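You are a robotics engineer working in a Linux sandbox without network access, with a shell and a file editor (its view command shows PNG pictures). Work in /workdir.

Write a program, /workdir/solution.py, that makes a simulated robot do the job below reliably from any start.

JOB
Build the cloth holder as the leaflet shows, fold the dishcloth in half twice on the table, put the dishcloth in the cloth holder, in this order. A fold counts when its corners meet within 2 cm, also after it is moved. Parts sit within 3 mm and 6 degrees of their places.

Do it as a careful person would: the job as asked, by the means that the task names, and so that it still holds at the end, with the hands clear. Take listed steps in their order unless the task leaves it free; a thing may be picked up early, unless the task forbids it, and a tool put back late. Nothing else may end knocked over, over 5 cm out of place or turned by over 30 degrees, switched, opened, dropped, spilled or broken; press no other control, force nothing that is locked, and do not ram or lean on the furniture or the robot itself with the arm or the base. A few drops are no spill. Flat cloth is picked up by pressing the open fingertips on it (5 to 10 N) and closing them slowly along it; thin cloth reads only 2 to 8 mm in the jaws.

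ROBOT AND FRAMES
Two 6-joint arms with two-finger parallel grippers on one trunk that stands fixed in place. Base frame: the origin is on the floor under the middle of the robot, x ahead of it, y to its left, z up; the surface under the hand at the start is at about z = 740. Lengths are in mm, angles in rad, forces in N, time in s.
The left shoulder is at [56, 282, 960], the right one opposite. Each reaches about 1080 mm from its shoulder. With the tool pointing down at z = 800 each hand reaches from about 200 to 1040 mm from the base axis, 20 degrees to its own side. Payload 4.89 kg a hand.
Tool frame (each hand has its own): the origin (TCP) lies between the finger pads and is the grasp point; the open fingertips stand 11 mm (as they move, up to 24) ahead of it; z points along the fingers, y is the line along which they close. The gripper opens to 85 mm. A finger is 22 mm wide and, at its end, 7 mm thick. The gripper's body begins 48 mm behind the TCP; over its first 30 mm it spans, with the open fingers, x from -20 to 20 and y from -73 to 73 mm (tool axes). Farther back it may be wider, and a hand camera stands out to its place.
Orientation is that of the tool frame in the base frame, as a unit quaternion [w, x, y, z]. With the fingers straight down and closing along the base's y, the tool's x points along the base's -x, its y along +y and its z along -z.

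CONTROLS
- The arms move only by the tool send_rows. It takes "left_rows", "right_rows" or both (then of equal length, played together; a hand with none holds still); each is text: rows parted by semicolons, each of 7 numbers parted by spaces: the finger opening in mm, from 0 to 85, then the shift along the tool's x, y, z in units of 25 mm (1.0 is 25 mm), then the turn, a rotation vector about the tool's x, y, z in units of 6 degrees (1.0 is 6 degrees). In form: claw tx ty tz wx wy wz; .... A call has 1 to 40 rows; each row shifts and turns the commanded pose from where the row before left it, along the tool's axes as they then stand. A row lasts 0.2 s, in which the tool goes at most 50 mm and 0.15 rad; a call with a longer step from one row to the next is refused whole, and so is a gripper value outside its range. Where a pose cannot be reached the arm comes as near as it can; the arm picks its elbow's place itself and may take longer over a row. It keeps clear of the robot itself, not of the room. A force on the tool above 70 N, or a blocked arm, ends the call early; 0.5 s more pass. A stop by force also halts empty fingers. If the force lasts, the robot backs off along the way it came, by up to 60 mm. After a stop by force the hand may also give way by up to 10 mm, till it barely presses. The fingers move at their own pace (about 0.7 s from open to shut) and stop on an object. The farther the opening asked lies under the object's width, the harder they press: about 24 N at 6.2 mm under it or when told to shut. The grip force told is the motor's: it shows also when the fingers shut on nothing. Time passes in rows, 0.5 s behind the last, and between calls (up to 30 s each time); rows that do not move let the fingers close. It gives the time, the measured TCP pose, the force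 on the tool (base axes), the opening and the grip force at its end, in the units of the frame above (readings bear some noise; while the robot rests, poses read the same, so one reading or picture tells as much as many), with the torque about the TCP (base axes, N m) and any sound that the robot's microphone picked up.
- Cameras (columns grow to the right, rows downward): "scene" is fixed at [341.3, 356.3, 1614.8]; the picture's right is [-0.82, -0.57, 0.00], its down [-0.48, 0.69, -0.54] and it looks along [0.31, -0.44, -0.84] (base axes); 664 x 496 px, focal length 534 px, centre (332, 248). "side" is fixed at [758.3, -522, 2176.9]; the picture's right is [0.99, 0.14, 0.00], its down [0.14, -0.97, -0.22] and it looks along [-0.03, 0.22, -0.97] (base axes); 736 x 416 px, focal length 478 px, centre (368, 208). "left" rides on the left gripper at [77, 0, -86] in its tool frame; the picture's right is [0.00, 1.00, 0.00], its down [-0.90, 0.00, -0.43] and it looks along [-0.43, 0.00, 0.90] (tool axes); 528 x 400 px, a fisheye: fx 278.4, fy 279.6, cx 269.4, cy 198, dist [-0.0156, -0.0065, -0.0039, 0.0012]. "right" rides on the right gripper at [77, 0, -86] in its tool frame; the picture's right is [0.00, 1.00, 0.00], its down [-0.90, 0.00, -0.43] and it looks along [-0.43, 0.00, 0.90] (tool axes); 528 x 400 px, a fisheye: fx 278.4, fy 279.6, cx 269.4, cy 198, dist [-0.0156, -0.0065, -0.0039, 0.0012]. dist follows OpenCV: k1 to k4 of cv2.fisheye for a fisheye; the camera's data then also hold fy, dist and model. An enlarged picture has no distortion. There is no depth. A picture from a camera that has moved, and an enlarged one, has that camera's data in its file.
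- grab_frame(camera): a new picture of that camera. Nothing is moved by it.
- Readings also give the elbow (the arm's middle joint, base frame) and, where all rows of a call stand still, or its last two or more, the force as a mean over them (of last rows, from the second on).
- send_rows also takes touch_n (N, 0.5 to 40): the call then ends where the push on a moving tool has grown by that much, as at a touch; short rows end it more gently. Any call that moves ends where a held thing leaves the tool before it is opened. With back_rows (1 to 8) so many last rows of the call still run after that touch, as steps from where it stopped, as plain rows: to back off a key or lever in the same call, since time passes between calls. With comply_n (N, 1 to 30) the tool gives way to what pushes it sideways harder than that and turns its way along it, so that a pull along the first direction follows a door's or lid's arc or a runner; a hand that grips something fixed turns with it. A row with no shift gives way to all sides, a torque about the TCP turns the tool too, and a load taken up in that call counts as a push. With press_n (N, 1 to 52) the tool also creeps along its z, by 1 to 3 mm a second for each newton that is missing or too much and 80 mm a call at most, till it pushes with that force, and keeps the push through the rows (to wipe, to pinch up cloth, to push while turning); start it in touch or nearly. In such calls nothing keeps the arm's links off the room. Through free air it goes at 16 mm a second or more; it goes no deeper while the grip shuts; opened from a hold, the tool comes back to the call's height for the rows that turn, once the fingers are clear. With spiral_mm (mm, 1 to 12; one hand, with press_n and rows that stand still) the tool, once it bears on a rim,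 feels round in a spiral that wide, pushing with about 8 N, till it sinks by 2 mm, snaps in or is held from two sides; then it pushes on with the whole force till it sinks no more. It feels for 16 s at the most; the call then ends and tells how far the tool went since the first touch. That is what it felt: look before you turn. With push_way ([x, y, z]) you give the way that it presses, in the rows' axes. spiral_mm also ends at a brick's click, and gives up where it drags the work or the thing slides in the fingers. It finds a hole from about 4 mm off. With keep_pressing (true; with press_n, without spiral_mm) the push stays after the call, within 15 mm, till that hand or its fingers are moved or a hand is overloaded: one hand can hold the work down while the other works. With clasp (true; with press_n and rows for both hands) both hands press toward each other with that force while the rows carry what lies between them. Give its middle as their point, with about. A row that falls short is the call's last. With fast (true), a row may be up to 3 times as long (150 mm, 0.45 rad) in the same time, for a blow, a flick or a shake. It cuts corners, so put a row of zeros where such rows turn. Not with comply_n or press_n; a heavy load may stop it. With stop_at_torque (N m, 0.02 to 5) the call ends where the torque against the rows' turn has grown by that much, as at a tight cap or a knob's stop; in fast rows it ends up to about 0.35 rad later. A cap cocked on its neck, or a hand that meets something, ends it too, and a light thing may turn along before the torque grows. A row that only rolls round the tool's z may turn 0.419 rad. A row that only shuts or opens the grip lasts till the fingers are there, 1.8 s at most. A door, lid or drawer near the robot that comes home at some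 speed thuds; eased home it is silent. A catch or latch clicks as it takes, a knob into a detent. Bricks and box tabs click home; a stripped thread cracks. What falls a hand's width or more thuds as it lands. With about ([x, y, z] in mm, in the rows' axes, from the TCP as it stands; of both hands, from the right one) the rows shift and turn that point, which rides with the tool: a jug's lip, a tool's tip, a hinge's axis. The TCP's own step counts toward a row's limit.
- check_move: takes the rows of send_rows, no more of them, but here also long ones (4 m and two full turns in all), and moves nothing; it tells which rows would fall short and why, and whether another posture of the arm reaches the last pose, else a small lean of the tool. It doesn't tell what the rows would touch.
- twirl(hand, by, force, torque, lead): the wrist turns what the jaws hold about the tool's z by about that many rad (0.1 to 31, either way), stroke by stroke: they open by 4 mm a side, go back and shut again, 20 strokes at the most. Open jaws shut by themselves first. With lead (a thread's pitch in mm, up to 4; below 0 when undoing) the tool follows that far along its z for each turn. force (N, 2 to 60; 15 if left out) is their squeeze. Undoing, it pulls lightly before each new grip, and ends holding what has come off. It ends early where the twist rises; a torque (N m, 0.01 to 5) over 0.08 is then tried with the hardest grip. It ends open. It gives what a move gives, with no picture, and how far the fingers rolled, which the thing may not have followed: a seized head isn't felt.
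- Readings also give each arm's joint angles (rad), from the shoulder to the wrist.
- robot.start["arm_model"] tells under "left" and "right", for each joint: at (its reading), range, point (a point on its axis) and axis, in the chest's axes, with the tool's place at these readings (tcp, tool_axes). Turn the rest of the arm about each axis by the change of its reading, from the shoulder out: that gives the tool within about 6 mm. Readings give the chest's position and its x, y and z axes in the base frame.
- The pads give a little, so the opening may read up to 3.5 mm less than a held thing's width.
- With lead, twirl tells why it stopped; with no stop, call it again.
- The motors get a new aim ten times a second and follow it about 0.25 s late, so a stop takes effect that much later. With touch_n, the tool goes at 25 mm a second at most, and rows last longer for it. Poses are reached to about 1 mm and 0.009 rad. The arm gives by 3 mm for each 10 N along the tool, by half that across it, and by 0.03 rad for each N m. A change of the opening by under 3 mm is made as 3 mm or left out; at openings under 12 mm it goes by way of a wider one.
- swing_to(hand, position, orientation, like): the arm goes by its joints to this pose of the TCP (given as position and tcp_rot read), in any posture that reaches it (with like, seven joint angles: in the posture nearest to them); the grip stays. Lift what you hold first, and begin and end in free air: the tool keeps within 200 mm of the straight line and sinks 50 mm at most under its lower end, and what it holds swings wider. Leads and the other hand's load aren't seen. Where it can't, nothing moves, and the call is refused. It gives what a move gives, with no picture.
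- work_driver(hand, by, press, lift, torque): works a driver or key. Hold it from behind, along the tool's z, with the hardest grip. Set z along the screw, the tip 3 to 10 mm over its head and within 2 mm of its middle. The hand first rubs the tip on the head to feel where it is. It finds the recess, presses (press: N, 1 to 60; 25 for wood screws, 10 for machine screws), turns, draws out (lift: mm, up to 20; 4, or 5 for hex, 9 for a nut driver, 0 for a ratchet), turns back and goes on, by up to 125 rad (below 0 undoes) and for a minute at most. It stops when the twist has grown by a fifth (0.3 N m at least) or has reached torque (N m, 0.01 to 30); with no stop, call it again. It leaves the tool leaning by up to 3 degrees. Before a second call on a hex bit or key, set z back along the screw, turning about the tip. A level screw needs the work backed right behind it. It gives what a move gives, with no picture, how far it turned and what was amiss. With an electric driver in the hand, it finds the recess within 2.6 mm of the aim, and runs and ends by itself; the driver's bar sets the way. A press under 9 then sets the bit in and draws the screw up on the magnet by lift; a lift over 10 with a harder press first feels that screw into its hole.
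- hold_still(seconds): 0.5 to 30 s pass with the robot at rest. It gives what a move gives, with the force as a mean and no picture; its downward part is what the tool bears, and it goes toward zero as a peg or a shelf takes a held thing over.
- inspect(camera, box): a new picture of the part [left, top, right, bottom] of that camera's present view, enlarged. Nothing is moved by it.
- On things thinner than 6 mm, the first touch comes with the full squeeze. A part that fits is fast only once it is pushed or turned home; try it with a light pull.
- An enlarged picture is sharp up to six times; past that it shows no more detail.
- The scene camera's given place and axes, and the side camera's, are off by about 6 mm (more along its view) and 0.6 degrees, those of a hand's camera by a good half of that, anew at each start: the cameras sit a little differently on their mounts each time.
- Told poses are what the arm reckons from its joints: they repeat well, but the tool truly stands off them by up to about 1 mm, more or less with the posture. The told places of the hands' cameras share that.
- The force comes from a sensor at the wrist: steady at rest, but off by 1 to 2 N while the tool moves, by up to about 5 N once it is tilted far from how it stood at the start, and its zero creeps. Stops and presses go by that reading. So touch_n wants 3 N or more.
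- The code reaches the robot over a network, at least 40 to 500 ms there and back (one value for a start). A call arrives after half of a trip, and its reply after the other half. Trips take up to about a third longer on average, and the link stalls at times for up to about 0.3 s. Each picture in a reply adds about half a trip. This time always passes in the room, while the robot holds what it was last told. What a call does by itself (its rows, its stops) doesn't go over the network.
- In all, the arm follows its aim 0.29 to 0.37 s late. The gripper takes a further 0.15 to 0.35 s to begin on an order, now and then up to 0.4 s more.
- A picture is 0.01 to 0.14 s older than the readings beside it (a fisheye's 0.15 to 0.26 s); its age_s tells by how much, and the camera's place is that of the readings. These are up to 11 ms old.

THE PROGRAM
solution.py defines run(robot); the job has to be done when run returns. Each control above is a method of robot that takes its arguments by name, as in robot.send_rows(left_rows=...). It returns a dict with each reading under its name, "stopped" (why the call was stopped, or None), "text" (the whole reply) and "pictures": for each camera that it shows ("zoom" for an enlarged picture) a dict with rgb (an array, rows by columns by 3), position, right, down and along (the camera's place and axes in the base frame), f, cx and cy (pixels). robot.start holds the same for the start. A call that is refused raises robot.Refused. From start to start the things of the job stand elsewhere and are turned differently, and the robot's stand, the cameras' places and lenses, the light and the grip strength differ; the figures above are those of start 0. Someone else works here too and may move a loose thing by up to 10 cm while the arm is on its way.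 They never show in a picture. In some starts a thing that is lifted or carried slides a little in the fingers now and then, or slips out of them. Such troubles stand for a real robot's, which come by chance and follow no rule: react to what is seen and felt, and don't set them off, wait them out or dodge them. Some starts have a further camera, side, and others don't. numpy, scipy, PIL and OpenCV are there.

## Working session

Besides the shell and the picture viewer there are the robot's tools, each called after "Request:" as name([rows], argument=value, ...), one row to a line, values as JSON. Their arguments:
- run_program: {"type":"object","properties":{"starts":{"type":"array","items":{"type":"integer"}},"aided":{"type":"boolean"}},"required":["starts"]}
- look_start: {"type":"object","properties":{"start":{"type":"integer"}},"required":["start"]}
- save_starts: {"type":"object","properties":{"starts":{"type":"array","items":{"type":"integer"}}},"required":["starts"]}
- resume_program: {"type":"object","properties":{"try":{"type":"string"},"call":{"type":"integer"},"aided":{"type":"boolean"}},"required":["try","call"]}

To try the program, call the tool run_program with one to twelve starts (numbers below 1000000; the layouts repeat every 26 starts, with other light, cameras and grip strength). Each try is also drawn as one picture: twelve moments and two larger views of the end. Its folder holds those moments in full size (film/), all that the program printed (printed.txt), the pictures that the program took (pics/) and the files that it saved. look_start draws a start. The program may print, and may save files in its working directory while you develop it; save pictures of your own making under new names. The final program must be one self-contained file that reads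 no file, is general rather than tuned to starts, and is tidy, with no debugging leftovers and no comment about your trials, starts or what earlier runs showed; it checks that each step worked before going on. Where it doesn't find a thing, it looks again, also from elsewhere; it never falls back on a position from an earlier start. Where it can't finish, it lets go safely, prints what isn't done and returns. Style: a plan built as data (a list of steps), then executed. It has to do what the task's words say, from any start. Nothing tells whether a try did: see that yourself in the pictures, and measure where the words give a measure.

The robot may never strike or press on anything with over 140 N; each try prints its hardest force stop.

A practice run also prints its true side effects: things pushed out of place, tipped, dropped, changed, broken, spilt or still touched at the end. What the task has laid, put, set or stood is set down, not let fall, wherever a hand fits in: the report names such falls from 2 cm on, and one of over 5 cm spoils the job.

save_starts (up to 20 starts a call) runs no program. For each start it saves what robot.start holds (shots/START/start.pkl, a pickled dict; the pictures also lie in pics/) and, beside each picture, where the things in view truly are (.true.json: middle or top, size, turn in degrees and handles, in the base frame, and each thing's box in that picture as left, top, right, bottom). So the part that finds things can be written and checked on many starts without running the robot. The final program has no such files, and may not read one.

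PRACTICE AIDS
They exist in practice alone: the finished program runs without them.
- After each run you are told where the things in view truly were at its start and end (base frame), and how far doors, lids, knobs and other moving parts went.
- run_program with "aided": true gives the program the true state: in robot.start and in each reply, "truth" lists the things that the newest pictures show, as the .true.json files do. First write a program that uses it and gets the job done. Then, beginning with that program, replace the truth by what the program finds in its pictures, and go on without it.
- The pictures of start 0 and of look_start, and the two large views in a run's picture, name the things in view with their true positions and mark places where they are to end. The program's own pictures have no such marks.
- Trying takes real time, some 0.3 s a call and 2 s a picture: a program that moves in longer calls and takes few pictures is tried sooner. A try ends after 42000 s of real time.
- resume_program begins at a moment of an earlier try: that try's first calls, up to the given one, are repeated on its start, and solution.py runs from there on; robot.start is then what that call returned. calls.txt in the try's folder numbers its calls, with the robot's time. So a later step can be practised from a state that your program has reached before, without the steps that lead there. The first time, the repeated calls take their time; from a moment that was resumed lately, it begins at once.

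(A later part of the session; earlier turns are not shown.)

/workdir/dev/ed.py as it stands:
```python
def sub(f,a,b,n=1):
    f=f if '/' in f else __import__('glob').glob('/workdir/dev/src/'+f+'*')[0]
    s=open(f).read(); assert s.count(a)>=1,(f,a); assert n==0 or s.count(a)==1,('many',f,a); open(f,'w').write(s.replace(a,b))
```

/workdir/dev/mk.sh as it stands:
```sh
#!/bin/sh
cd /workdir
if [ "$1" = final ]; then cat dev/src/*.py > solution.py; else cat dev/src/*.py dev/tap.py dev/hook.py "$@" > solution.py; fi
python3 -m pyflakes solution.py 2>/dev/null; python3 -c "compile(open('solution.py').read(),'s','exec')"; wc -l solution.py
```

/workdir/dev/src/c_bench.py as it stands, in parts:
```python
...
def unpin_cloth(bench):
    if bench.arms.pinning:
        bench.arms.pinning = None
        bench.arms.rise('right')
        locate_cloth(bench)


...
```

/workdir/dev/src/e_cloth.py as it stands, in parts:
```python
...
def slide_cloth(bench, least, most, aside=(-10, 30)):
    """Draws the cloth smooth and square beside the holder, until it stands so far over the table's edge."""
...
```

```bash
cd /workdir; cat dev/src/b_vision.py
```

```text
# ---------------------------------------------------------------- the parts

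BASE_HALF = 120.0
FLOOR = TABLE + 14          # the top of the holder's base
SOCKET = 104.0              # from the base's middle lines to its sockets
SOCKET_DEPTH = 14.0
POST_LENGTH = 68.0
POST_THICK = 40.0           # length of a post's thick end, on which the rails rest
BAR = 14.0                  # width and height of a rail, and a post's diameter
BOARD = TABLE + 10          # the top of the board that the parts come on
CLOTH_TOP = TABLE + 5
CLOTH_LEVELS = (CLOTH_TOP, TABLE + 14, TABLE + 25)      # of the top layer, by the number of folds
CLOTH_SIDE = 305.0
HEM = 5.0

LIGHT = (0.33, 0.33, 0.33)
TEAL = (-1.0, 0.5, 0.5)
STRIPE = (0.0, -1.0, 0.7)
ANY = (0.0, 0.0, 0.0)


def arc(middle, radius, tint, count, start=0.0, sweep=2 * np.pi):
    """Edge points along a level circle; each row holds a place, its normal and the tint that falls along it."""
    angles = start + sweep * (np.arange(count) + 0.5) / count
    normals = np.column_stack([np.cos(angles), np.sin(angles), 0 * angles])
    return np.hstack([middle + abs(radius) * normals, np.sign(radius) * normals, np.tile(tint, (count, 1))])


def segment(start, end, normal, tint, count):
    return np.hstack([np.linspace(start, end, count), np.tile([*normal, *tint], (count, 1))])


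def base_edges(eye):
    """The stripes and socket rims; the origin is the middle of the floor and x points to the back side."""
    edges = []
    for out, along in ((heading(a), heading(a + np.pi / 2)) for a in (-np.pi / 2, 0, np.pi / 2)):
        for sign in (-1, 1):
            side, end = (SOCKET + 6 * sign) * out, SOCKET * out + 86 * sign * along
            edges.append(segment(side - 80 * along, side + 80 * along, sign * out, STRIPE, 20))
            edges.append(segment(end - 3 * out, end + 3 * out, sign * along, STRIPE, 3))
    for x, y in ((1, 1), (1, -1), (-1, 1), (-1, -1)):
        edges += [arc((SOCKET * x, SOCKET * y, SOCKET_DEPTH), radius, LIGHT, 12) for radius in (11.2, -8.45)]
    return np.vstack(edges)


def rail_edges(eye):
    """A rail's outline as seen from the eye; the origin is the middle of its top and x runs along it."""
    edges = []
    for sign in (-1, 1):
        edges.append(segment((-90, 7 * sign, -1), (90, 7 * sign, -1), (0, sign, 0), TEAL, 24))
        edges.append(arc((SOCKET * sign, 0, -0.2), 10.5, TEAL, 20, np.arccos(sign) - 2.2, 4.4))
    edges = np.vstack(edges)
    facing = np.sum((eye - edges[:, :3]) * edges[:, 3:6], axis=1) > 0
    edges[facing, 2] = -BAR - edges[facing, 2]
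    return np.vstack([edges] + [arc((SOCKET * sign, 0, 0), -6.2, LIGHT, 10) for sign in (-1, 1)])


def post_edges(eye):
    """A post's outline as seen from the eye; the origin is its thick end and z runs along it."""
    front = bearing(eye)
    edges = []
    for side in (heading(front + np.pi / 2), heading(front - np.pi / 2)):
        edges.append(segment(4.5 * side + 46 * UP, 4.5 * side + 65 * UP, side, ANY, 5))
        edges.append(segment(7 * side + 14 * UP, 7 * side + 38 * UP, side, ANY, 4))
    edges.append(arc(POST_LENGTH * UP, 3.0, LIGHT, 14))
    edges.append(arc(POST_THICK * UP, 6.8, LIGHT, 16, front - 2.2, 4.4))
    return np.vstack(edges)


class Part:
    """A rigid part's pose; play is how far a fit may shift and turn it along and about its own axes."""

    def __init__(self, edges, position, axes, play):
        self.edges, self.position, self.axes, self.play = edges, np.array(position, float), axes, np.array(play)
        self.support = 0.0

    def at(self, x, y=0.0, z=0.0):
        return self.position + self.axes @ (x, y, z)

    @property
    def yaw(self):
        return bearing(self.axes[:, 0])

    def nudged(self, change):
        change = change * self.play
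        return self.position + self.axes @ change[:3], self.axes @ turn(change[3:])


def base_part(position, yaw):
    return Part(base_edges, at_height(position, FLOOR), turn(yaw * UP), (20, 20, 0, 0, 0, 0.2))


def rail_part(position, axes):
    return Part(rail_edges, position, axes, (20, 20, 8, 0.05, 0.1, 0.2))


def post_part(position, height_play=0):
    return Part(post_edges, position, np.eye(3), (20, 20, height_play, 0, 0, 0))


# ---------------------------------------------------------------- fitting parts to edges

def falls(profiles, tints):
    """How steeply each colour profile loses its tint or, without a tint, changes at all."""
    slopes = -np.gradient(cv2.GaussianBlur(profiles, (9, 1), 1.5), axis=1)
    return np.where(tints.any(axis=1)[:, None], np.einsum('nkc,nc->nk', slopes, tints),
                    np.linalg.norm(slopes, axis=2) / np.sqrt(3))


class Trace:
    """The edges that one view shows near a part's outline."""

    def __init__(self, part, view, reach):
        edges = part.edges((view.eye - part.position) @ part.axes)
        points, normals = part.position + edges[:, :3] @ part.axes.T, edges[:, 3:6] @ part.axes.T
        offsets = np.linspace(-reach, reach, 31)
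        profiles, seen = view.sample(points[:, None] + normals[:, None] * offsets[:, None])
        slopes = falls(profiles, edges[:, 6:])
        peaks = slopes.argmax(axis=1)
        crest = np.maximum(slopes - 0.5 * slopes.max(axis=1, keepdims=True), 1e-9)
        close = np.abs(np.arange(31) - peaks[:, None]) <= 6
        found = points + normals * np.average(np.tile(offsets, (len(edges), 1)), 1, crest * close)[:, None]
        contrast = np.sum(slopes * close, axis=1)
        keep = seen.all(axis=1) & (contrast > 6) & (peaks > 1) & (peaks < 29)
        self.view, self.model, self.in_view = view, edges[keep, :3], seen.all(axis=1).sum()
        self.weights = np.sqrt(np.minimum(contrast[keep] / 30, 1))
        tangents = np.cross(part.axes[:, 2], normals)
        self.planes = unit(np.cross(view.local(found), view.local(found + tangents)))[keep]

    def misses(self, position, axes, mount=None):
        """By how many mm the outline misses the traced edges with the part at a pose."""
        return np.sum(self.view.local(position + self.model @ axes.T, mount) * self.planes, axis=1)


def fit(parts, views, reaches=(5, 3, 2), mount=None):
    """Moves parts onto the edges in the views; given a camera's mount, it corrects that as well."""
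    mount_play = np.array([3, 3, 4, 0.006, 0.006, 0.006])
    for reach in reaches:
        traces = [[Trace(part, view, reach) for view in views] for part in parts]

        def misses(values):
            values = values.reshape(-1, 6)
            errors = np.concatenate([
                trace.misses(*part.nudged(change), values[-1] * mount_play if trace.view.mount is mount else None)
                * trace.weights for part, change, own in zip(parts, values, traces) for trace in own])
            tolerance = reach / 8
            return np.append(errors / (1 + (errors / tolerance) ** 2) ** 0.35, 0.3 * values)

        start = np.append(np.zeros(6 * len(parts)), [] if mount is None else mount / mount_play)
        best = least_squares(misses, start, max_nfev=30).x.reshape(-1, 6)
        if mount is not None:
            mount[:] = best[-1] * mount_play
        for part, change, own in zip(parts, best, traces):
            part.position, part.axes = part.nudged(change)
            hits = sum(np.sum(np.abs(trace.misses(part.position, part.axes)) < 0.6) for trace in own)
            part.support = hits / max(sum(trace.in_view for trace in own), 30)


def best_fit(guesses, views):
    for guess in guesses:
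        fit([guess], views, (7, 4, 2.5))
    return max(guesses, key=lambda guess: guess.support)


# ---------------------------------------------------------------- finding things by their colours

class Map:
    """What some views show of a level plane, on a grid whose rows run along x and columns along y."""

    def __init__(self, views, middle, half, grain):
        self.grain = grain
        self.corner = np.array(middle) - (*np.broadcast_to(half, 2), 0)
        rows, columns = np.indices(np.int32(2 * np.broadcast_to(half, 2) / grain))
        self.points = self.place(rows, columns)
        self.rgb, self.seen = np.zeros(self.points.shape, np.float32), np.zeros(rows.shape, bool)
        nearest = np.full(rows.shape, np.inf)
        for view in views:
            rgb, seen = view.sample(self.points)
            distance = np.linalg.norm(self.points - view.eye, axis=2)
            use = seen & (distance < nearest)
            self.rgb[use], self.seen[use], nearest[use] = rgb[use], True, distance[use]
        logs = np.log(cv2.GaussianBlur(self.rgb, (0, 0), 0.6) + 12)
        red, yellow = logs[..., 0] - logs[..., 1], logs[..., 1] - logs[..., 2]
        self.dark = self.rgb.max(axis=2) < 40
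        self.cloth = (red > 0.3) & (yellow > 0.65)
        self.wood = (red > 0.06) & (red < 0.32) & (yellow > 0.14) & (yellow < 0.5)
        self.stripe = (red > 0.09) & (red < 0.4) & (yellow < 0.7 * red)
        self.rail = red < -0.3
        self.slate = (abs(red + 0.13) < 0.08) & (abs(yellow + 0.14) < 0.08)
        self.grey = (abs(red) < 0.2) & (abs(yellow) < 0.3)
        self.table = (abs(red) < 0.06) & (abs(yellow) < 0.08) & ~self.dark

    def place(self, row, column):
        return self.corner + self.grain * np.stack([row, column, 0 * row], axis=-1)

    def matches(self, image, pattern, size, angles):
        """For each cell, the best match of a pattern(along, across) with an image(angle), and that angle."""
        x, y = self.grain * (np.indices((2 * int(size / self.grain) + 1,) * 2) - int(size / self.grain))
        scores = np.array([cv2.filter2D(np.float32(image(a)), -1, np.float32(pattern(
            x * np.cos(a) + y * np.sin(a), y * np.cos(a) - x * np.sin(a))), borderType=cv2.BORDER_CONSTANT)
            for a in angles]) * self.grain ** 2
        return scores.max(axis=0), angles[scores.argmax(axis=0)]


def best_cell(scores):
    return np.unravel_index(scores.argmax(), scores.shape)


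def largest_patch(mask):
    count, labels, stats, _ = cv2.connectedComponentsWithStats(np.uint8(mask))
    return labels == 1 + stats[1:, cv2.CC_STAT_AREA].argmax() if count > 1 else mask


def grown(mask, cells):
    return cv2.dilate(np.uint8(mask), np.ones((2 * cells + 1,) * 2)) > 0


def shrunk(mask, cells):
    return cv2.erode(np.uint8(mask), np.ones((2 * cells + 1,) * 2), borderValue=0) > 0


def wide_map(views):
    return Map(views, (750, 0, CLOTH_TOP), (450, 900), 4)


def spot_cloth(views):
    """The middle of as much of the cloth as the views show."""
    top = wide_map(views)
    cloth = largest_patch(top.cloth)
    return top.points[cloth].mean(axis=0) if cloth.sum() * top.grain ** 2 > 70 ** 2 else None


def spot_board(views, table_edge):
    top = wide_map(views)
    board = largest_patch((top.slate | top.rail) & (top.points[..., 0] > table_edge + 15))
    return top.points[board].mean(axis=0) if board.sum() * top.grain ** 2 > 120 ** 2 else None


def table_white(view):
    """The colour that a view gives to the bare table round the cloth."""
    top = wide_map([view])
    cloth = largest_patch(top.cloth)
    colours = top.rgb[grown(cloth, 12) & ~grown(cloth, 4) & top.seen]
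    greys = colours[np.ptp(np.log(colours + 12), axis=1) < 0.4]
    if len(greys) < 50:
        raise Trouble('the table round the cloth is not in view')
    return np.median(greys[greys[:, 2] >= np.median(greys[:, 2])], axis=0)


def find_base(views, middle, half):
    top = Map(views, at_height(middle, FLOOR), half, 3)
    evidence = np.where(top.wood | top.stripe, 1, np.where(top.cloth | top.rail | top.dark, 0, -1))
    scores, angles = top.matches(lambda _: evidence, lambda u, v: np.maximum(abs(u), abs(v)) < BASE_HALF,
                                 175, np.radians(np.arange(-45, 45, 1.5)))
    cell = best_cell(scores)
    if scores[cell] < BASE_HALF ** 2:
        return None
    near = Map(views, top.points[cell], 180, 1.5)

    def bare_front(yaw):
        u, v, _ = np.moveaxis((near.points - top.points[cell]) @ turn(yaw * UP), -1, 0)
        band = (abs(u + SOCKET) < 9) & (abs(v) < 80)
        return near.wood[band].mean() - 2 * near.stripe[band].mean() + 0.1 * np.cos(yaw)

    yaw = max(angles[cell] + np.arange(-1, 3) * np.pi / 2, key=bare_front)
    base = best_fit([base_part(top.points[cell] + turn(yaw * UP) @ (x, y, 0), yaw)
                     for x, y in ((0, 0), (9, 0), (-9, 0), (0, 9), (0, -9))], views)
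    return base if base.support > 0.2 else None


def find_rails(views, middle, half):
    top = Map(views, middle, half, 2)
    left_over, rails = top.rail.copy(), []
    for _ in range(3):
        scores, angles = top.matches(lambda _: left_over, lambda u, v: (abs(u) < 114) * np.clip(8 - abs(v), 0, 2) / 2,
                                     118, np.radians(np.arange(-90, 90, 2)))
        cell = best_cell(cv2.GaussianBlur(scores, (0, 0), 1))
        if scores[cell] < 110 * BAR:
            break
        rail = rail_part(top.points[cell], turn(angles[cell] * UP))
        local = (top.points - rail.position) @ rail.axes
        left_over &= (abs(local[..., 0]) > 122) | (abs(local[..., 1]) > 10)
        rails.append(rail)
    return rails


def peaks(scores, least, spacing, count):
    """The cells of the highest local maxima of a score."""
    cells = np.argwhere((scores >= cv2.dilate(scores, np.ones((spacing, spacing)))) & (scores > least))
    return sorted(map(tuple, cells), key=lambda cell: -scores[cell])[:count]


def find_standing_posts(views, middle, half):
    """Posts that stand on the level of a point, the clearest first."""
    top = Map(views, middle, half, 1.5)
    edges = post_edges(heading(0))
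    scores, counts = np.zeros(top.seen.shape), np.zeros(top.seen.shape)
    for view in views:
        front = unit((view.eye - top.points) * (1, 1, 0) + 1e-6)
        frames = np.stack([front, np.cross(UP, front), np.broadcast_to(UP, front.shape)], axis=-1)
        for edge in edges:
            (inside, seen), (outside, _) = (view.sample(top.points + frames @ (edge[:3] + side * edge[3:6]))
                                            for side in (-1.1, 1.1))
            step = inside - outside
            contrast = step @ edge[6:] if edge[6:].any() else np.abs(step).mean(axis=2)
            scores += seen * np.tanh(contrast / 15)
            counts += seen
    scores /= np.maximum(counts, 0.7 * len(views) * len(edges))
    posts = [post_part(top.points[cell], 8) for cell in peaks(scores, 0.45, 15, 8)]
    for post in posts:
        fit([post], views, (2.5, 2))
    return sorted((post for post in posts if post.support > 0.5), key=lambda post: -post.support)


def find_lying_posts(views, middle, half):
    """The middles and bearings of posts that lie near a point; each is a grey gleam between dark flanks."""
    top = Map(views, at_height(middle, TABLE + 14), half, 1.5)
    shine = np.log(cv2.GaussianBlur(top.rgb.min(axis=2), (0, 0), 0.7) + 12)

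    def gleam(angle):
        across = heading(angle + np.pi / 2)[:2] / top.grain
        flanks = [ndimage.shift(shine, side * across, order=1) for side in (-6, 6)]
        return np.clip(4 * (shine - np.maximum(*flanks)), 0, 1) * top.grey

    def pattern(u, v):
        return np.clip(2.5 - abs(v), 0, 1) * ((abs(u) < 32) - 1.5 * (abs(abs(u) - 47) < 8)) / 256

    scores, angles = top.matches(gleam, pattern, 56, np.radians(np.arange(-90, 90, 4)))
    scores = cv2.GaussianBlur(scores, (0, 0), 0.8) * shrunk(top.seen, 24)
    return [(top.points[cell], angles[cell]) for cell in peaks(scores, 0.58, 25, 6)]


def find_post_on_cloth(view, middle):
    """The thick end of a post that lies in the midst of the cloth, and the bearing from there to its thin end."""
    top = Map([view], at_height(middle, CLOTH_TOP + BAR / 2), 55, 0.5)
    points = top.points[largest_patch(top.seen & ~top.cloth)]
    if not 400 < len(points) * top.grain ** 2 < 1200:
        return None
    centre = points.mean(axis=0)
    along = np.linalg.svd(points - centre, full_matrices=False)[2][0]
    run = (points - centre) @ along
    to_middle = along * (run.max() + run.min()) / 2
    return centre + to_middle - unit(to_middle) * POST_LENGTH / 2, bearing(to_middle)


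def find_table_edge(views, behind):
    """The x of the table's front edge before a point on the table."""
    top = Map(views, at_height(behind - (150, 0, 0), TABLE), (150, 200), 1)
    share = top.table.sum(axis=1) / np.maximum(top.seen.sum(axis=1), 50)
    in_view = top.seen.sum(axis=1) > 100
    rise = np.convolve(share, np.repeat([1, -1], 8) / 8, 'same') * (np.convolve(in_view, np.ones(17), 'same') > 16)
    return top.points[rise.argmax(), 0, 0] if rise.max() > 0.3 else None


class Sheet:
    """The top layer of the cloth; each side runs from a corner to the next, and dark hems mark the open side."""

    ORDER = ((-1, 1), (-1, -1), (1, -1), (1, 1))      # near left, near right, far right, far left

    def __init__(self, outline, open_side):
        self.outline, self.open_side = outline, open_side
        yaw = wrap(np.radians(cv2.minAreaRect(np.float32(outline[:, :2]))[2]), np.pi / 2)
        self.corners = np.array([self.corner(turn(yaw * UP) * (x, y, 1)) for x, y in self.ORDER])
        self.middle = self.corners.mean(axis=0)
        self.yaw = bearing(self.corners[0] - self.corners[1]) - np.pi / 2
        self.sides = flat_distance(self.corners.T, np.roll(self.corners, -1, axis=0).T)

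    def corner(self, outward):
        """Where the outer sides of the hem meet, at the corner that lies along two outward axes."""
        local = self.outline @ outward
        rough = local[np.argmax(local[:, 0] + local[:, 1])]
        back = rough - local
        lines = []
        for axis in (0, 1):
            run, depth = back[:, 1 - axis], back[:, axis]
            use = (run > 5) & (run < 40) & (abs(depth) < 0.7 * run)
            lines.append(np.polyfit(run[use], depth[use] - HEM, 1) if use.sum() > 8 else (0, -HEM))
        meeting = np.linalg.solve([[1, -lines[0][0]], [-lines[1][0], 1]], [lines[0][1], lines[1][1]])
        return outward @ (rough - (*meeting, 0))


def find_cloth(views, middle, half):
    """The cloth's top layer at the level of a point, if all of it is in view."""
    top = Map(views, middle, half, 1)
    mask = cv2.morphologyEx(np.uint8(top.cloth), cv2.MORPH_OPEN, np.ones((5, 5)))
    outline = max(cv2.findContours(mask, cv2.RETR_EXTERNAL, cv2.CHAIN_APPROX_NONE)[0],
                  key=cv2.contourArea, default=None)
    if outline is None or cv2.contourArea(outline) < 80 ** 2:
        return None
    columns, rows = outline[:, 0].T
    if not shrunk(top.seen, 2)[rows, columns].all():
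        return None
    points = top.points[rows, columns]
    darkest = cv2.erode(cv2.GaussianBlur(top.rgb[..., 0], (0, 0), 1), np.ones((11, 11)))[rows, columns]
    inward = np.cross(UP, np.roll(points, -1, axis=0) - np.roll(points, 1, axis=0))
    return Sheet(points, bearing(darkest @ inward))
```

```bash
cd /workdir; cat dev/src/d_build.py; cat dev/tap.py dev/hook.py dev/x14.py dev/nobuild.py; ls runs | tail -20
```

```text
# ---------------------------------------------------------------- the posts

POST_GRIP = 44.0            # height of the TCP over the foot of a post that it holds


def holds_part(arms, hand):
    return arms.claw[hand] == 0 and abs(arms.width(hand) - BAR) < 2.5


def check_post(bench, hand, foot):
    """Hovers over a place and returns the post that stands there, if one does."""
    bench.arms.travel(hand, foot + (12, 0, 125), pointing_down(), foot[2] + 125, claw=40)
    view = bench.arms.snap(hand, foot + 40 * UP, 45)
    posts = find_standing_posts([view], foot, 12)
    if not posts:
        return None
    level = FLOOR if base_gap(bench, foot) < 0 else BOARD if posts[0].position[2] > TABLE + 4 else TABLE
    post = post_part(at_height(posts[0].position, level))
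    fit([post], [view], (2.5, 1.5, 1.2))
    return post if post.support > 0.45 else None


def carrying_height(bench, start, end):
    """How high the TCP has to be to carry a post between two places; low unless another post is in the way."""
    way = np.linspace(start, end, 100)
    others = [post.position for post in bench.posts] + [bench.socket(corner) for corner in bench.filled]
    return TABLE + 95 if all(flat_distance(way.T, other).min() > 38 for other in others) else TRAVEL


def sight_socket(bench, hand, corner, height):
    """Carries a post to just behind a socket and corrects the base's pose from there."""
    arms = bench.arms
    for _ in range(2):
        arms.travel(hand, at_height(bench.socket(corner) + (12, 0, 0), TABLE + 95), pointing_down(), height, step=35)
        base = Part(base_edges, bench.base.position, bench.base.axes, (3, 3, 0, 0, 0, 0.002))
        fit([base], [arms.snap(hand, bench.socket(corner) - (10, 0, 0), 70)], (4, 2, 1.2))
        if base.support > 0.4:
            bench.base = base
            return
        locate_base(bench)
        height = TRAVEL
    raise Trouble('the socket was not seen')


def seat_post(bench, hand, seat, axes):
    """Sets a held post down with the TCP at the seat, feeling round for the socket if it meets the rim."""
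    arms = bench.arms
    arms.move(hand, seat + (SOCKET_DEPTH + 8) * UP, axes, step=15)
    arms.lower(hand, seat - 4 * UP, axes)
    for feeling in ({}, {'spiral_mm': 4}, {'spiral_mm': 8}):
        if arms.position(hand)[2] > seat[2] + 9:
            arms.grip([hand], [0] * 5, press_n=10, push_way=list(-axes[2]), **feeling)
    if arms.position(hand)[2] > seat[2] + 9 or not holds_part(arms, hand):
        raise Trouble('the post did not go into its socket')
    arms.grip([hand], [40])


def lay_post_on_cloth(bench, hand, middle, yaw, spot):
    """Takes a fallen post by its sides or, where the fingers find no room there, by its ends."""
    arms = bench.arms
    for along, aside in ((0, 0), (16, 0), (-16, 0), (0, 8), (0, -8)):
        twist, wide, narrow = (np.pi / 2, POST_LENGTH + 10, POST_LENGTH - 7) if aside else (0, BAR + 10, 0)
        over = at_height(middle + turn(yaw * UP) @ (along, aside, 0), TABLE + 65)
        hand_yaw = wrap(yaw + twist, np.pi)
        arms.travel(hand, over, pointing_down(hand_yaw), claw=wide)
        arms.lower(hand, at_height(over, TABLE + 5))
        arms.move(hand, arms.position(hand) + 2 * UP)
        arms.grip([hand], [wide - 6, narrow])
        if arms.width(hand) > narrow + 4:
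            break
        arms.grip([hand], [wide])
    else:
        raise Trouble('the fallen post was not gripped')
    arms.grip([hand], [0])
    crosswise = pointing_down(np.copysign(np.pi / 2 - twist, hand_yaw))
    arms.travel(hand, at_height(spot, TABLE + 50), crosswise, carrying_height(bench, middle, spot) - 35, step=35)
    arms.lower(hand, at_height(spot, TABLE + 10))
    arms.grip([hand], [wide + 5])


def stand_up(bench, spot):
    """Takes the post that lies on the cloth with slanting fingers and sets it upright in the relay socket."""
    arms = bench.arms
    seen = find_post_on_cloth(arms.look('right', spot, 70, 200), spot)
    if seen is None:
        raise Trouble('the post does not lie on the dishcloth')
    foot, yaw = seen
    slanting, upright = pointing_down(yaw, -np.pi / 4, yaw), pointing_down(np.pi / 2, np.pi / 4, np.pi / 2)
    grasp, _ = by_tips(foot + 26.5 * heading(yaw), slanting, BAR)
    arms.travel('right', grasp + 20 * UP, slanting, claw=26)
    arms.lower('right', grasp - 12 * UP)
    arms.move('right', arms.position('right') + 2 * UP)
    arms.grip(['right'], [18, 0])
    if not holds_part(arms, 'right'):
        raise Trouble('the lying post was not gripped')
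    seat = bench.socket(RELAY) + upright @ slanting.T @ (arms.position('right') - foot)
    arms.follow({'right': arms.way_over('right', at_height(spot, TABLE + 90), upright, TABLE + 70)})
    arms.move('right', at_height(seat, TABLE + 100), step=35)
    seat_post(bench, 'right', seat, upright)
    arms.move('right', arms.position('right') - 45 * upright[:, 2], step=15)
    return post_part(bench.socket(RELAY))


def spare_post(bench):
    """A loose standing post; one that has fallen over is stood up first."""
    sockets = [bench.socket(corner) for corner in bench.filled]

    def fallen(view, place, half):
        return [(middle, yaw) for middle, yaw in find_lying_posts([view], place, half)
                if middle[0] > bench.edge and not view.in_line(middle, [socket + 34 * UP for socket in sockets])]

    def finder(view, place):
        standing = [post for post in find_standing_posts([view], place, 170)
                    if all(flat_distance(post.position, socket) > 15 for socket in sockets)]
        if standing:
            return standing
        for guess, _ in fallen(view, place, 210):
            hand, spot = bench.taker(guess), bench.cloth.middle - (70, 30, 0)
            for middle, yaw in fallen(bench.arms.look(hand, guess, 85, 220), guess, 70):
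                lay_post_on_cloth(bench, hand, middle, yaw, spot)
                return [stand_up(bench, spot)]
        return None

    if not bench.posts:
        places = [bench.base.position, bench.board, *bench.lost] if bench.lost else [bench.board]
        bench.posts = bench.search(finder, places, 380, 'loose post')
    return min(bench.posts, key=lambda post: flat_distance(post.position, bench.socket(RELAY)))


def move_post(bench, hand, post, corner):
    arms, expected = bench.arms, post.position
    post = check_post(bench, hand, expected)
    if post is None:
        bench.lost.insert(0, expected)
        raise Trouble('the post is no longer where it was seen')
    grasp = post.at(0, 0, POST_GRIP)
    arms.move(hand, grasp + 52 * UP, pointing_down())
    if arms.lower(hand, grasp, step=5):
        raise Trouble('something is in the way at the post')
    arms.grip([hand], [20, 0])
    if not holds_part(arms, hand):
        raise Trouble('the post was not gripped')
    hold = (arms.position(hand) - post.position) * (1, 0, 1)
    sight_socket(bench, hand, corner, carrying_height(bench, post.position, bench.socket(corner)))
    seat_post(bench, hand, bench.socket(corner) + hold, pointing_down())


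def fit_post(bench, corner):
    """Brings a post into a socket, by way of the relay socket if no hand reaches both."""
    slide_base(bench, bench.home, 30)
    post = spare_post(bench)
    bench.posts.remove(post)
    hand = bench.taker(post.position)
    if not bench.reaches(hand, bench.socket(corner)):
        move_post(bench, hand, post, RELAY)
        hand, post = 'left', post_part(bench.socket(RELAY))
    if flat_distance(post.position, bench.socket(corner)) > 6:
        move_post(bench, hand, post, corner)
    post = check_post(bench, hand, bench.socket(corner))
    if post is None or flat_distance(post.position, bench.socket(corner)) > 6:
        bench.lost.insert(0, bench.socket(corner))
        raise Trouble('no post stands in the socket')
    bench.filled.add(corner)


# ---------------------------------------------------------------- the rails

RAIL_GRIP = 13.0            # height of the TCP over the top of a rail that it holds
RAIL_OFFSET = 20.0          # from a rail's middle to the grip that puts one eye under the camera


def aligned(rail, yaw):
    """The rail, told from the end that makes its x point most nearly along a bearing."""
    return rail_part(rail.position, rail.axes * (1 if np.cos(rail.yaw - yaw) > 0 else (-1, -1, 1)))


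def settled(rail, views):
    """A rail fitted to the views; with more than one view, either end may also rest on the holder."""
    eye, guesses = views[0].eye, []
    for heights in ((20, 20), (20, 75), (75, 20), (75, 75))[:1 if len(views) == 1 else 4]:
        ends = [eye + (rail.at(x) - eye) * (eye[2] - TABLE - height) / (eye[2] - rail.position[2])
                for x, height in zip((-SOCKET, SOCKET), heights)]
        pitch = -np.arcsin(unit(ends[1] - ends[0])[2])
        guesses.append(rail_part(np.mean(ends, axis=0), turn(bearing(ends[1] - ends[0]) * UP) @ turn((0, pitch, 0))))
    return best_fit(guesses, views)


def loose_rails(bench, views, place):
    mounted = [rail_seat(bench, side).position for side in bench.railed]
    rails = [settled(rail, views) for rail in find_rails(views[:1], at_height(place, TABLE + 20), 260)
             if not views[0].in_line(rail.position, mounted)]
    return [rail for rail in rails if rail.support > 0.3]


def spare_rail(bench):
    if not bench.rails:
        bench.rails = bench.search(lambda view, place: loose_rails(bench, [view], place),
                                   [bench.board, *bench.lost], 500, 'loose rail')
    return max(bench.rails, key=lambda rail: rail.position[1])


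def rail_seat(bench, side):
    """The pose of the rail on a side of the holder: left (0, 1), right (0, -1) or back (1, 0)."""
    top = bench.base.at(SOCKET * side[0], SOCKET * side[1], POST_THICK + BAR * (1 + side[0]))
    return rail_part(top, turn((bench.base.yaw - side[0] * np.pi / 2) * UP))


def free_grip(view, rail):
    """Where along a rail the fingers find room on both sides."""
    top = Map([view], rail.position, 130, 1)
    along, across, _ = np.moveaxis((top.points - rail.position) @ rail.axes, -1, 0)
    blocked = (top.rail | top.cloth * (top.cloth[abs(across) < 30].mean() < 0.5)) & (abs(abs(across) - 20) < 7)
    return min(np.arange(-70, 71, 10), key=lambda x: blocked[abs(along - x) < 17].sum() + abs(x + RAIL_OFFSET))


def pick_rail(bench, hand, rail, yaw):
    """Grips a rail with the hand turned as nearly to a yaw as it lies; returns its pose in the tool's frame."""
    arms = bench.arms
    bench.rails.remove(rail)
    expected, rail = rail.position, aligned(rail, yaw)
    views = [arms.look(hand, expected, 140, 320, rail.yaw)]
    if base_gap(bench, expected) < 110:
        views.append(arms.look(hand, expected, 140, 320, rail.yaw - np.copysign(np.pi / 2, rail.yaw), 0.3))
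    rail = min(loose_rails(bench, views, expected), key=lambda rail: flat_distance(rail.position, expected),
               default=None)
    if rail is None or flat_distance(rail.position, expected) > 25:
        bench.lost.insert(0, expected)
        raise Trouble('the rail is no longer where it was seen')
    rail = aligned(rail, yaw)
    along, axes = free_grip(views[0], rail), pointing_down(rail.yaw)
    arms.travel(hand, rail.at(along) + 50 * UP, axes, claw=32)
    rail.play = np.array([3, 3, 1, 0, 0.003, 0.02])
    fit([rail], [arms.snap(hand, rail.at(along - 50), 70)], (3, 2))
    if rail.support < 0.3:
        raise Trouble('the rail was moved')
    grasp = at_height(rail.at(along), max(rail.at(along)[2], TABLE + BAR) + RAIL_GRIP)
    if arms.lower(hand, grasp, pointing_down(rail.yaw), step=5):
        if arms.position(hand)[2] > grasp[2] + 7:
            raise Trouble('something is in the way at the rail')
        arms.move(hand, arms.position(hand) + 2 * UP, claw=17)
        arms.lower(hand, grasp)
    arms.grip([hand], [17, 0])
    if not holds_part(arms, hand):
        raise Trouble('the rail was not gripped')
    position, axes = arms.pose(hand)
    return rail_part((rail.position - position) @ axes, axes.T @ rail.axes)


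def sight_held_rail(arms, hand, held):
    """Measures anew how a rail lies in the hand."""
    position, axes = arms.pose(hand)
    pitch = np.arcsin(held.axes[2, 0])
    rail = Part(rail_edges, position + axes @ (held.position * (1, 0, 1)),
                axes @ pointing_down() @ turn((0, pitch, 0)), (20, 1, 3, 0, 0.03, 0.005))
    fit([rail], [arms.snap(hand, position + axes @ (62, 0, RAIL_GRIP), 55)], (7, 3, 1.5, 1))
    return rail_part((rail.position - position) @ axes, axes.T @ rail.axes) if rail.support > 0.5 else None


def lay_rail_on_cloth(bench, hand, held):
    """Puts a held rail down where both hands reach it."""
    arms = bench.arms
    yaw = np.pi / 2 * np.round(bearing(-arms.pose(hand)[1][:, 0]) / (np.pi / 2))
    middle = bench.cloth.middle + ((-20, 70, 0) if abs(np.sin(yaw)) < 0.5 else (-70, 20, 0))
    axes = pointing_down(yaw)
    spot = at_height(middle - axes @ held.position, CLOTH_TOP + BAR + RAIL_GRIP)
    height = TRAVEL if base_gap(bench, arms.position(hand)) < 60 else TABLE + 75
    arms.travel(hand, spot + 22 * UP, axes, height, step=35)
    arms.lower(hand, spot - 3 * UP)
    arms.grip([hand], [32])
    bench.rails.append(rail_part(at_height(middle, CLOTH_TOP + BAR), turn(yaw * UP)))


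def seat_rail(bench, side, held):
    """Lowers the rail in the left hand over its two posts; tells whether it went home."""
    arms = bench.arms
    for missed in (False, True):
        if missed:
            locate_base(bench)
        seat, height = rail_seat(bench, side), TABLE + 125
        arms.travel('left', at_height(seat.at(-RAIL_OFFSET), height), pointing_down(seat.yaw), height, step=35)
        held = sight_held_rail(arms, 'left', held)
        if held is None:
            return False
        axes = seat.axes @ held.axes.T
        home = seat.position - axes @ held.position
        over = home + (FLOOR + POST_LENGTH + BAR + 6 - seat.position[2]) * UP
        arms.move('left', over, axes, step=10)
        touched = arms.lower('left', home - 4 * UP, axes)
        if arms.position('left')[2] > home[2] + 2:
            arms.grip(['left'], [0] * 3, press_n=12, spiral_mm=3)
        if touched and arms.position('left')[2] < home[2] + 2.5 and holds_part(arms, 'left'):
            return True
        arms.move('left', at_height(arms.position('left'), over[2]), step=5)
    return False


def rail_sits(bench, side):
    view = locate_base(bench)
    seat = rail_seat(bench, side)
    rail = Part(rail_edges, seat.position, seat.axes, (20, 20, 8, 0, 0, 0.2))
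    fit([rail], [view])
    return rail.support > 0.42 and all(np.linalg.norm(rail.at(x) - seat.at(x)) < 8 for x in (-SOCKET, SOCKET))


def fit_rail(bench, side):
    """Brings a rail onto a side of the holder, by way of the cloth if the left hand cannot take it well."""
    for _ in range(4):
        if rail_sits(bench, side):
            bench.railed.add(side)
            return
        rail = spare_rail(bench)
        hand = bench.taker(rail.position)
        held = pick_rail(bench, hand, rail, -0.6 if hand == 'left' else 0.2)
        if hand == 'left' and abs(held.position[0] + RAIL_OFFSET) < 12 and seat_rail(bench, side, held):
            bench.arms.grip([hand], [32])
        else:
            lay_rail_on_cloth(bench, hand, held)
    raise Trouble('the rail does not go onto its posts')


# ---- dev-only logging
import pickle as _pk, time as _tm
np.set_printoptions(precision=1, suppress=True, linewidth=200)
class Tap:
    def __init__(s, robot):
        s._r=robot; s.start=robot.start; s.Refused=robot.Refused; s._f=open('log.pkl','wb'); s.n=0; s.truth=robot.start.get('truth'); s.tag=''; s._t=_tm.time()
        s._put('start',{},robot.start)
    def _put(s,name,k,o):
        d={a:b for a,b in o.items() if a!='pictures'}
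        d['pictures']={c:{a:b for a,b in p.items() if a!='rgb'} for c,p in (o.get('pictures') or {}).items()}
        _pk.dump(dict(n=s.n,name=name,args=k,reply=d,tag=s.tag,wall=_tm.time()-s._t),s._f); s._f.flush()
    def note(s,tag,data):
        _pk.dump(dict(n=s.n,name='note',tag=tag,data=data),s._f); s._f.flush()
    def true(s,name): return [t for t in (s.truth or []) if t['name']==name and 'centre' in t]
    def __getattr__(s,name):
        f=getattr(s._r,name)
        def g(**k):
            o=f(**k); s.n+=1; s._put(name,k,o)
            if o.get('truth'): s.truth=o['truth']
            return o
        return g

_run=run; _carry=carry_out; _fit=fit; _T=None
def carry_out(bench,name,*a):
    _T.tag=name
    r=bench.arms.robot; bench.arms.robot=None; fv=bench.arms.first_view
    try: _T.note('state',_pk.dumps(_plain(bench)))
    finally: bench.arms.robot=r
    return _carry(bench,name,*a)
def _plain(b):
    a=b.arms
    return dict(edge=b.edge,board=b.board,base=b.base and (b.base.position,b.base.yaw),home=b.home and (b.home.position,b.home.yaw),cloth=b.cloth and b.cloth.outline,open=b.cloth and b.cloth.open_side,mount=a.mount,white=a.white,claw=a.claw,filled=b.filled,railed=b.railed,camera=a.camera,shoulder=a.shoulder,
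        extra={k:v for k,v in vars(b).items() if k in('corners','stack','folds','hem_yaw')})
def fit(parts,views,*a,**k):
    before=[p.position.copy() for p in parts]
    _fit(parts,views,*a,**k)
    import sys
    for p,b in zip(parts,before): _T.note('fit',dict(by=sys._getframe(1).f_code.co_name,kind=p.edges.__name__,pos=p.position,axes=p.axes,sup=p.support,moved=p.position-b))
def run(robot):
    global _T
    _T=Tap(robot); _run(_T); _T.tag='end'; _T.hold_still(seconds=0.5); print('wall',round(_tm.time()-_T._t))
_find_cloth=find_cloth
def find_cloth(views,middle,half):
    s=_find_cloth(views,middle,half)
    _T.note('cloth',dict(corners=s and s.corners,open=s and s.open_side,middle=middle,mount=views[0].mount.copy(),folds=None))
    return s

PLAN[2:]=[]

PLAN[:]=[s for s in PLAN if s[1] not in (fit_post,fit_rail)]
051_start14
051_start66
052_start14
052_start40
052_start66
052_start92
053_start14
053_start74
053_start84
053_start92
054_start118
054_start144
054_start40
054_start92
055_start14
055_start92
056_start14
056_start170
056_start66
056_start92
```

```bash
cd /workdir/dev; python3 - <<'E'
from ed import sub
sub('c_','''    unpin_cloth(bench)
    slide_cloth(bench, -55, -25, (-10, 0))
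''','''    unpin_cloth(bench)
''')
sub('c_','no longer pulls at it, and lays the cloth back.','no longer pulls at it.')
E
cat ed.py; cd ..; diff dev/src_pinch2/c_bench.py dev/src/c_bench.py; dev/mk.sh; cat dev/fs.py
```

```text
def sub(f,a,b,n=1):
    f=f if '/' in f else __import__('glob').glob('/workdir/dev/src/'+f+'*')[0]
    s=open(f).read(); assert s.count(a)>=1,(f,a); assert n==0 or s.count(a)==1,('many',f,a); open(f,'w').write(s.replace(a,b))
12d11
<         self.hem_yaw = 0.0      # the turn of its bottom layer
145a145,158
> def work_loose(bench, unloaded):
>     """Rocks the held base until the pinned cloth no longer pulls at it."""
>     arms = bench.arms
>     position, axes = arms.pose('left')
>     for _ in range(10):
>         pull = unloaded[1] - arms.force('left')[1]
>         if pull > 6:
>             position[1] += 6 if pull < 15 else 3
>             rocking = [(position + shift, axes) for shift in ((20, 0, 0), (-25, 0, 0), (20, 0, 0), (-5, 4, 0))]
>             arms.play(arms.tracks({'left': rocking}, 20))
>     arms.grip(['left'], [52])
>     unpin_cloth(bench)
> 
> 
154a168
>     unloaded = arms.force('left')
157a172,173
>         if arms.pinning and unloaded[1] - arms.force('left')[1] > 8:
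>             return work_loose(bench, unloaded)
187c203
<     middle, level, distance = bench.cloth.middle, CLOTH_LEVELS[bench.folds], (440, 420, 300)[bench.folds]
---
>     middle, level, distance = bench.cloth.middle, CLOTH_LEVELS[bench.folds], (440, 440, 300)[bench.folds]
1515 solution.py
from lg import *
from cl import own
import glob
A=[]
for run in sorted(sum((glob.glob('/workdir/runs/'+a+'_*') for a in sys.argv[1:]),[])):
    try: L=load(run)
    except Exception: continue
    R=[e for e in L if e['name']!='note']
    def first(tag):
        for e in R:
            if e['tag'].startswith(tag) and own(e) is not None: return own(e)
    a,b,c=first('turn its end'),first('lay it'),first('take the')
    if a is None or b is None or c is None: print(run[-13:],'incomplete'); continue
    row=np.hstack([(a[3]-a[0])[:2],(a[2]-a[1])[:2],(b[[3,2,1]]-b[0])[:,:2].ravel(),(c[[3,2,1]]-c[0])[:,:2].ravel()])
    d=lambda C:max(np.hypot(*(p-q)[:2]) for p in C for q in C)
    A.append(row); print(run[-13:].ljust(13),'f1 L(%3d,%3d) R(%3d,%3d) | f2 2nd(%3d,%3d) 3rd(%3d,%3d) top(%3d,%3d) | end (%3d,%3d) (%3d,%3d) (%3d,%3d)'%tuple(row),'max %.0f %.0f'%(d(b),d(c)))
print(np.mean(A,0)); print(np.std(A,0))
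```

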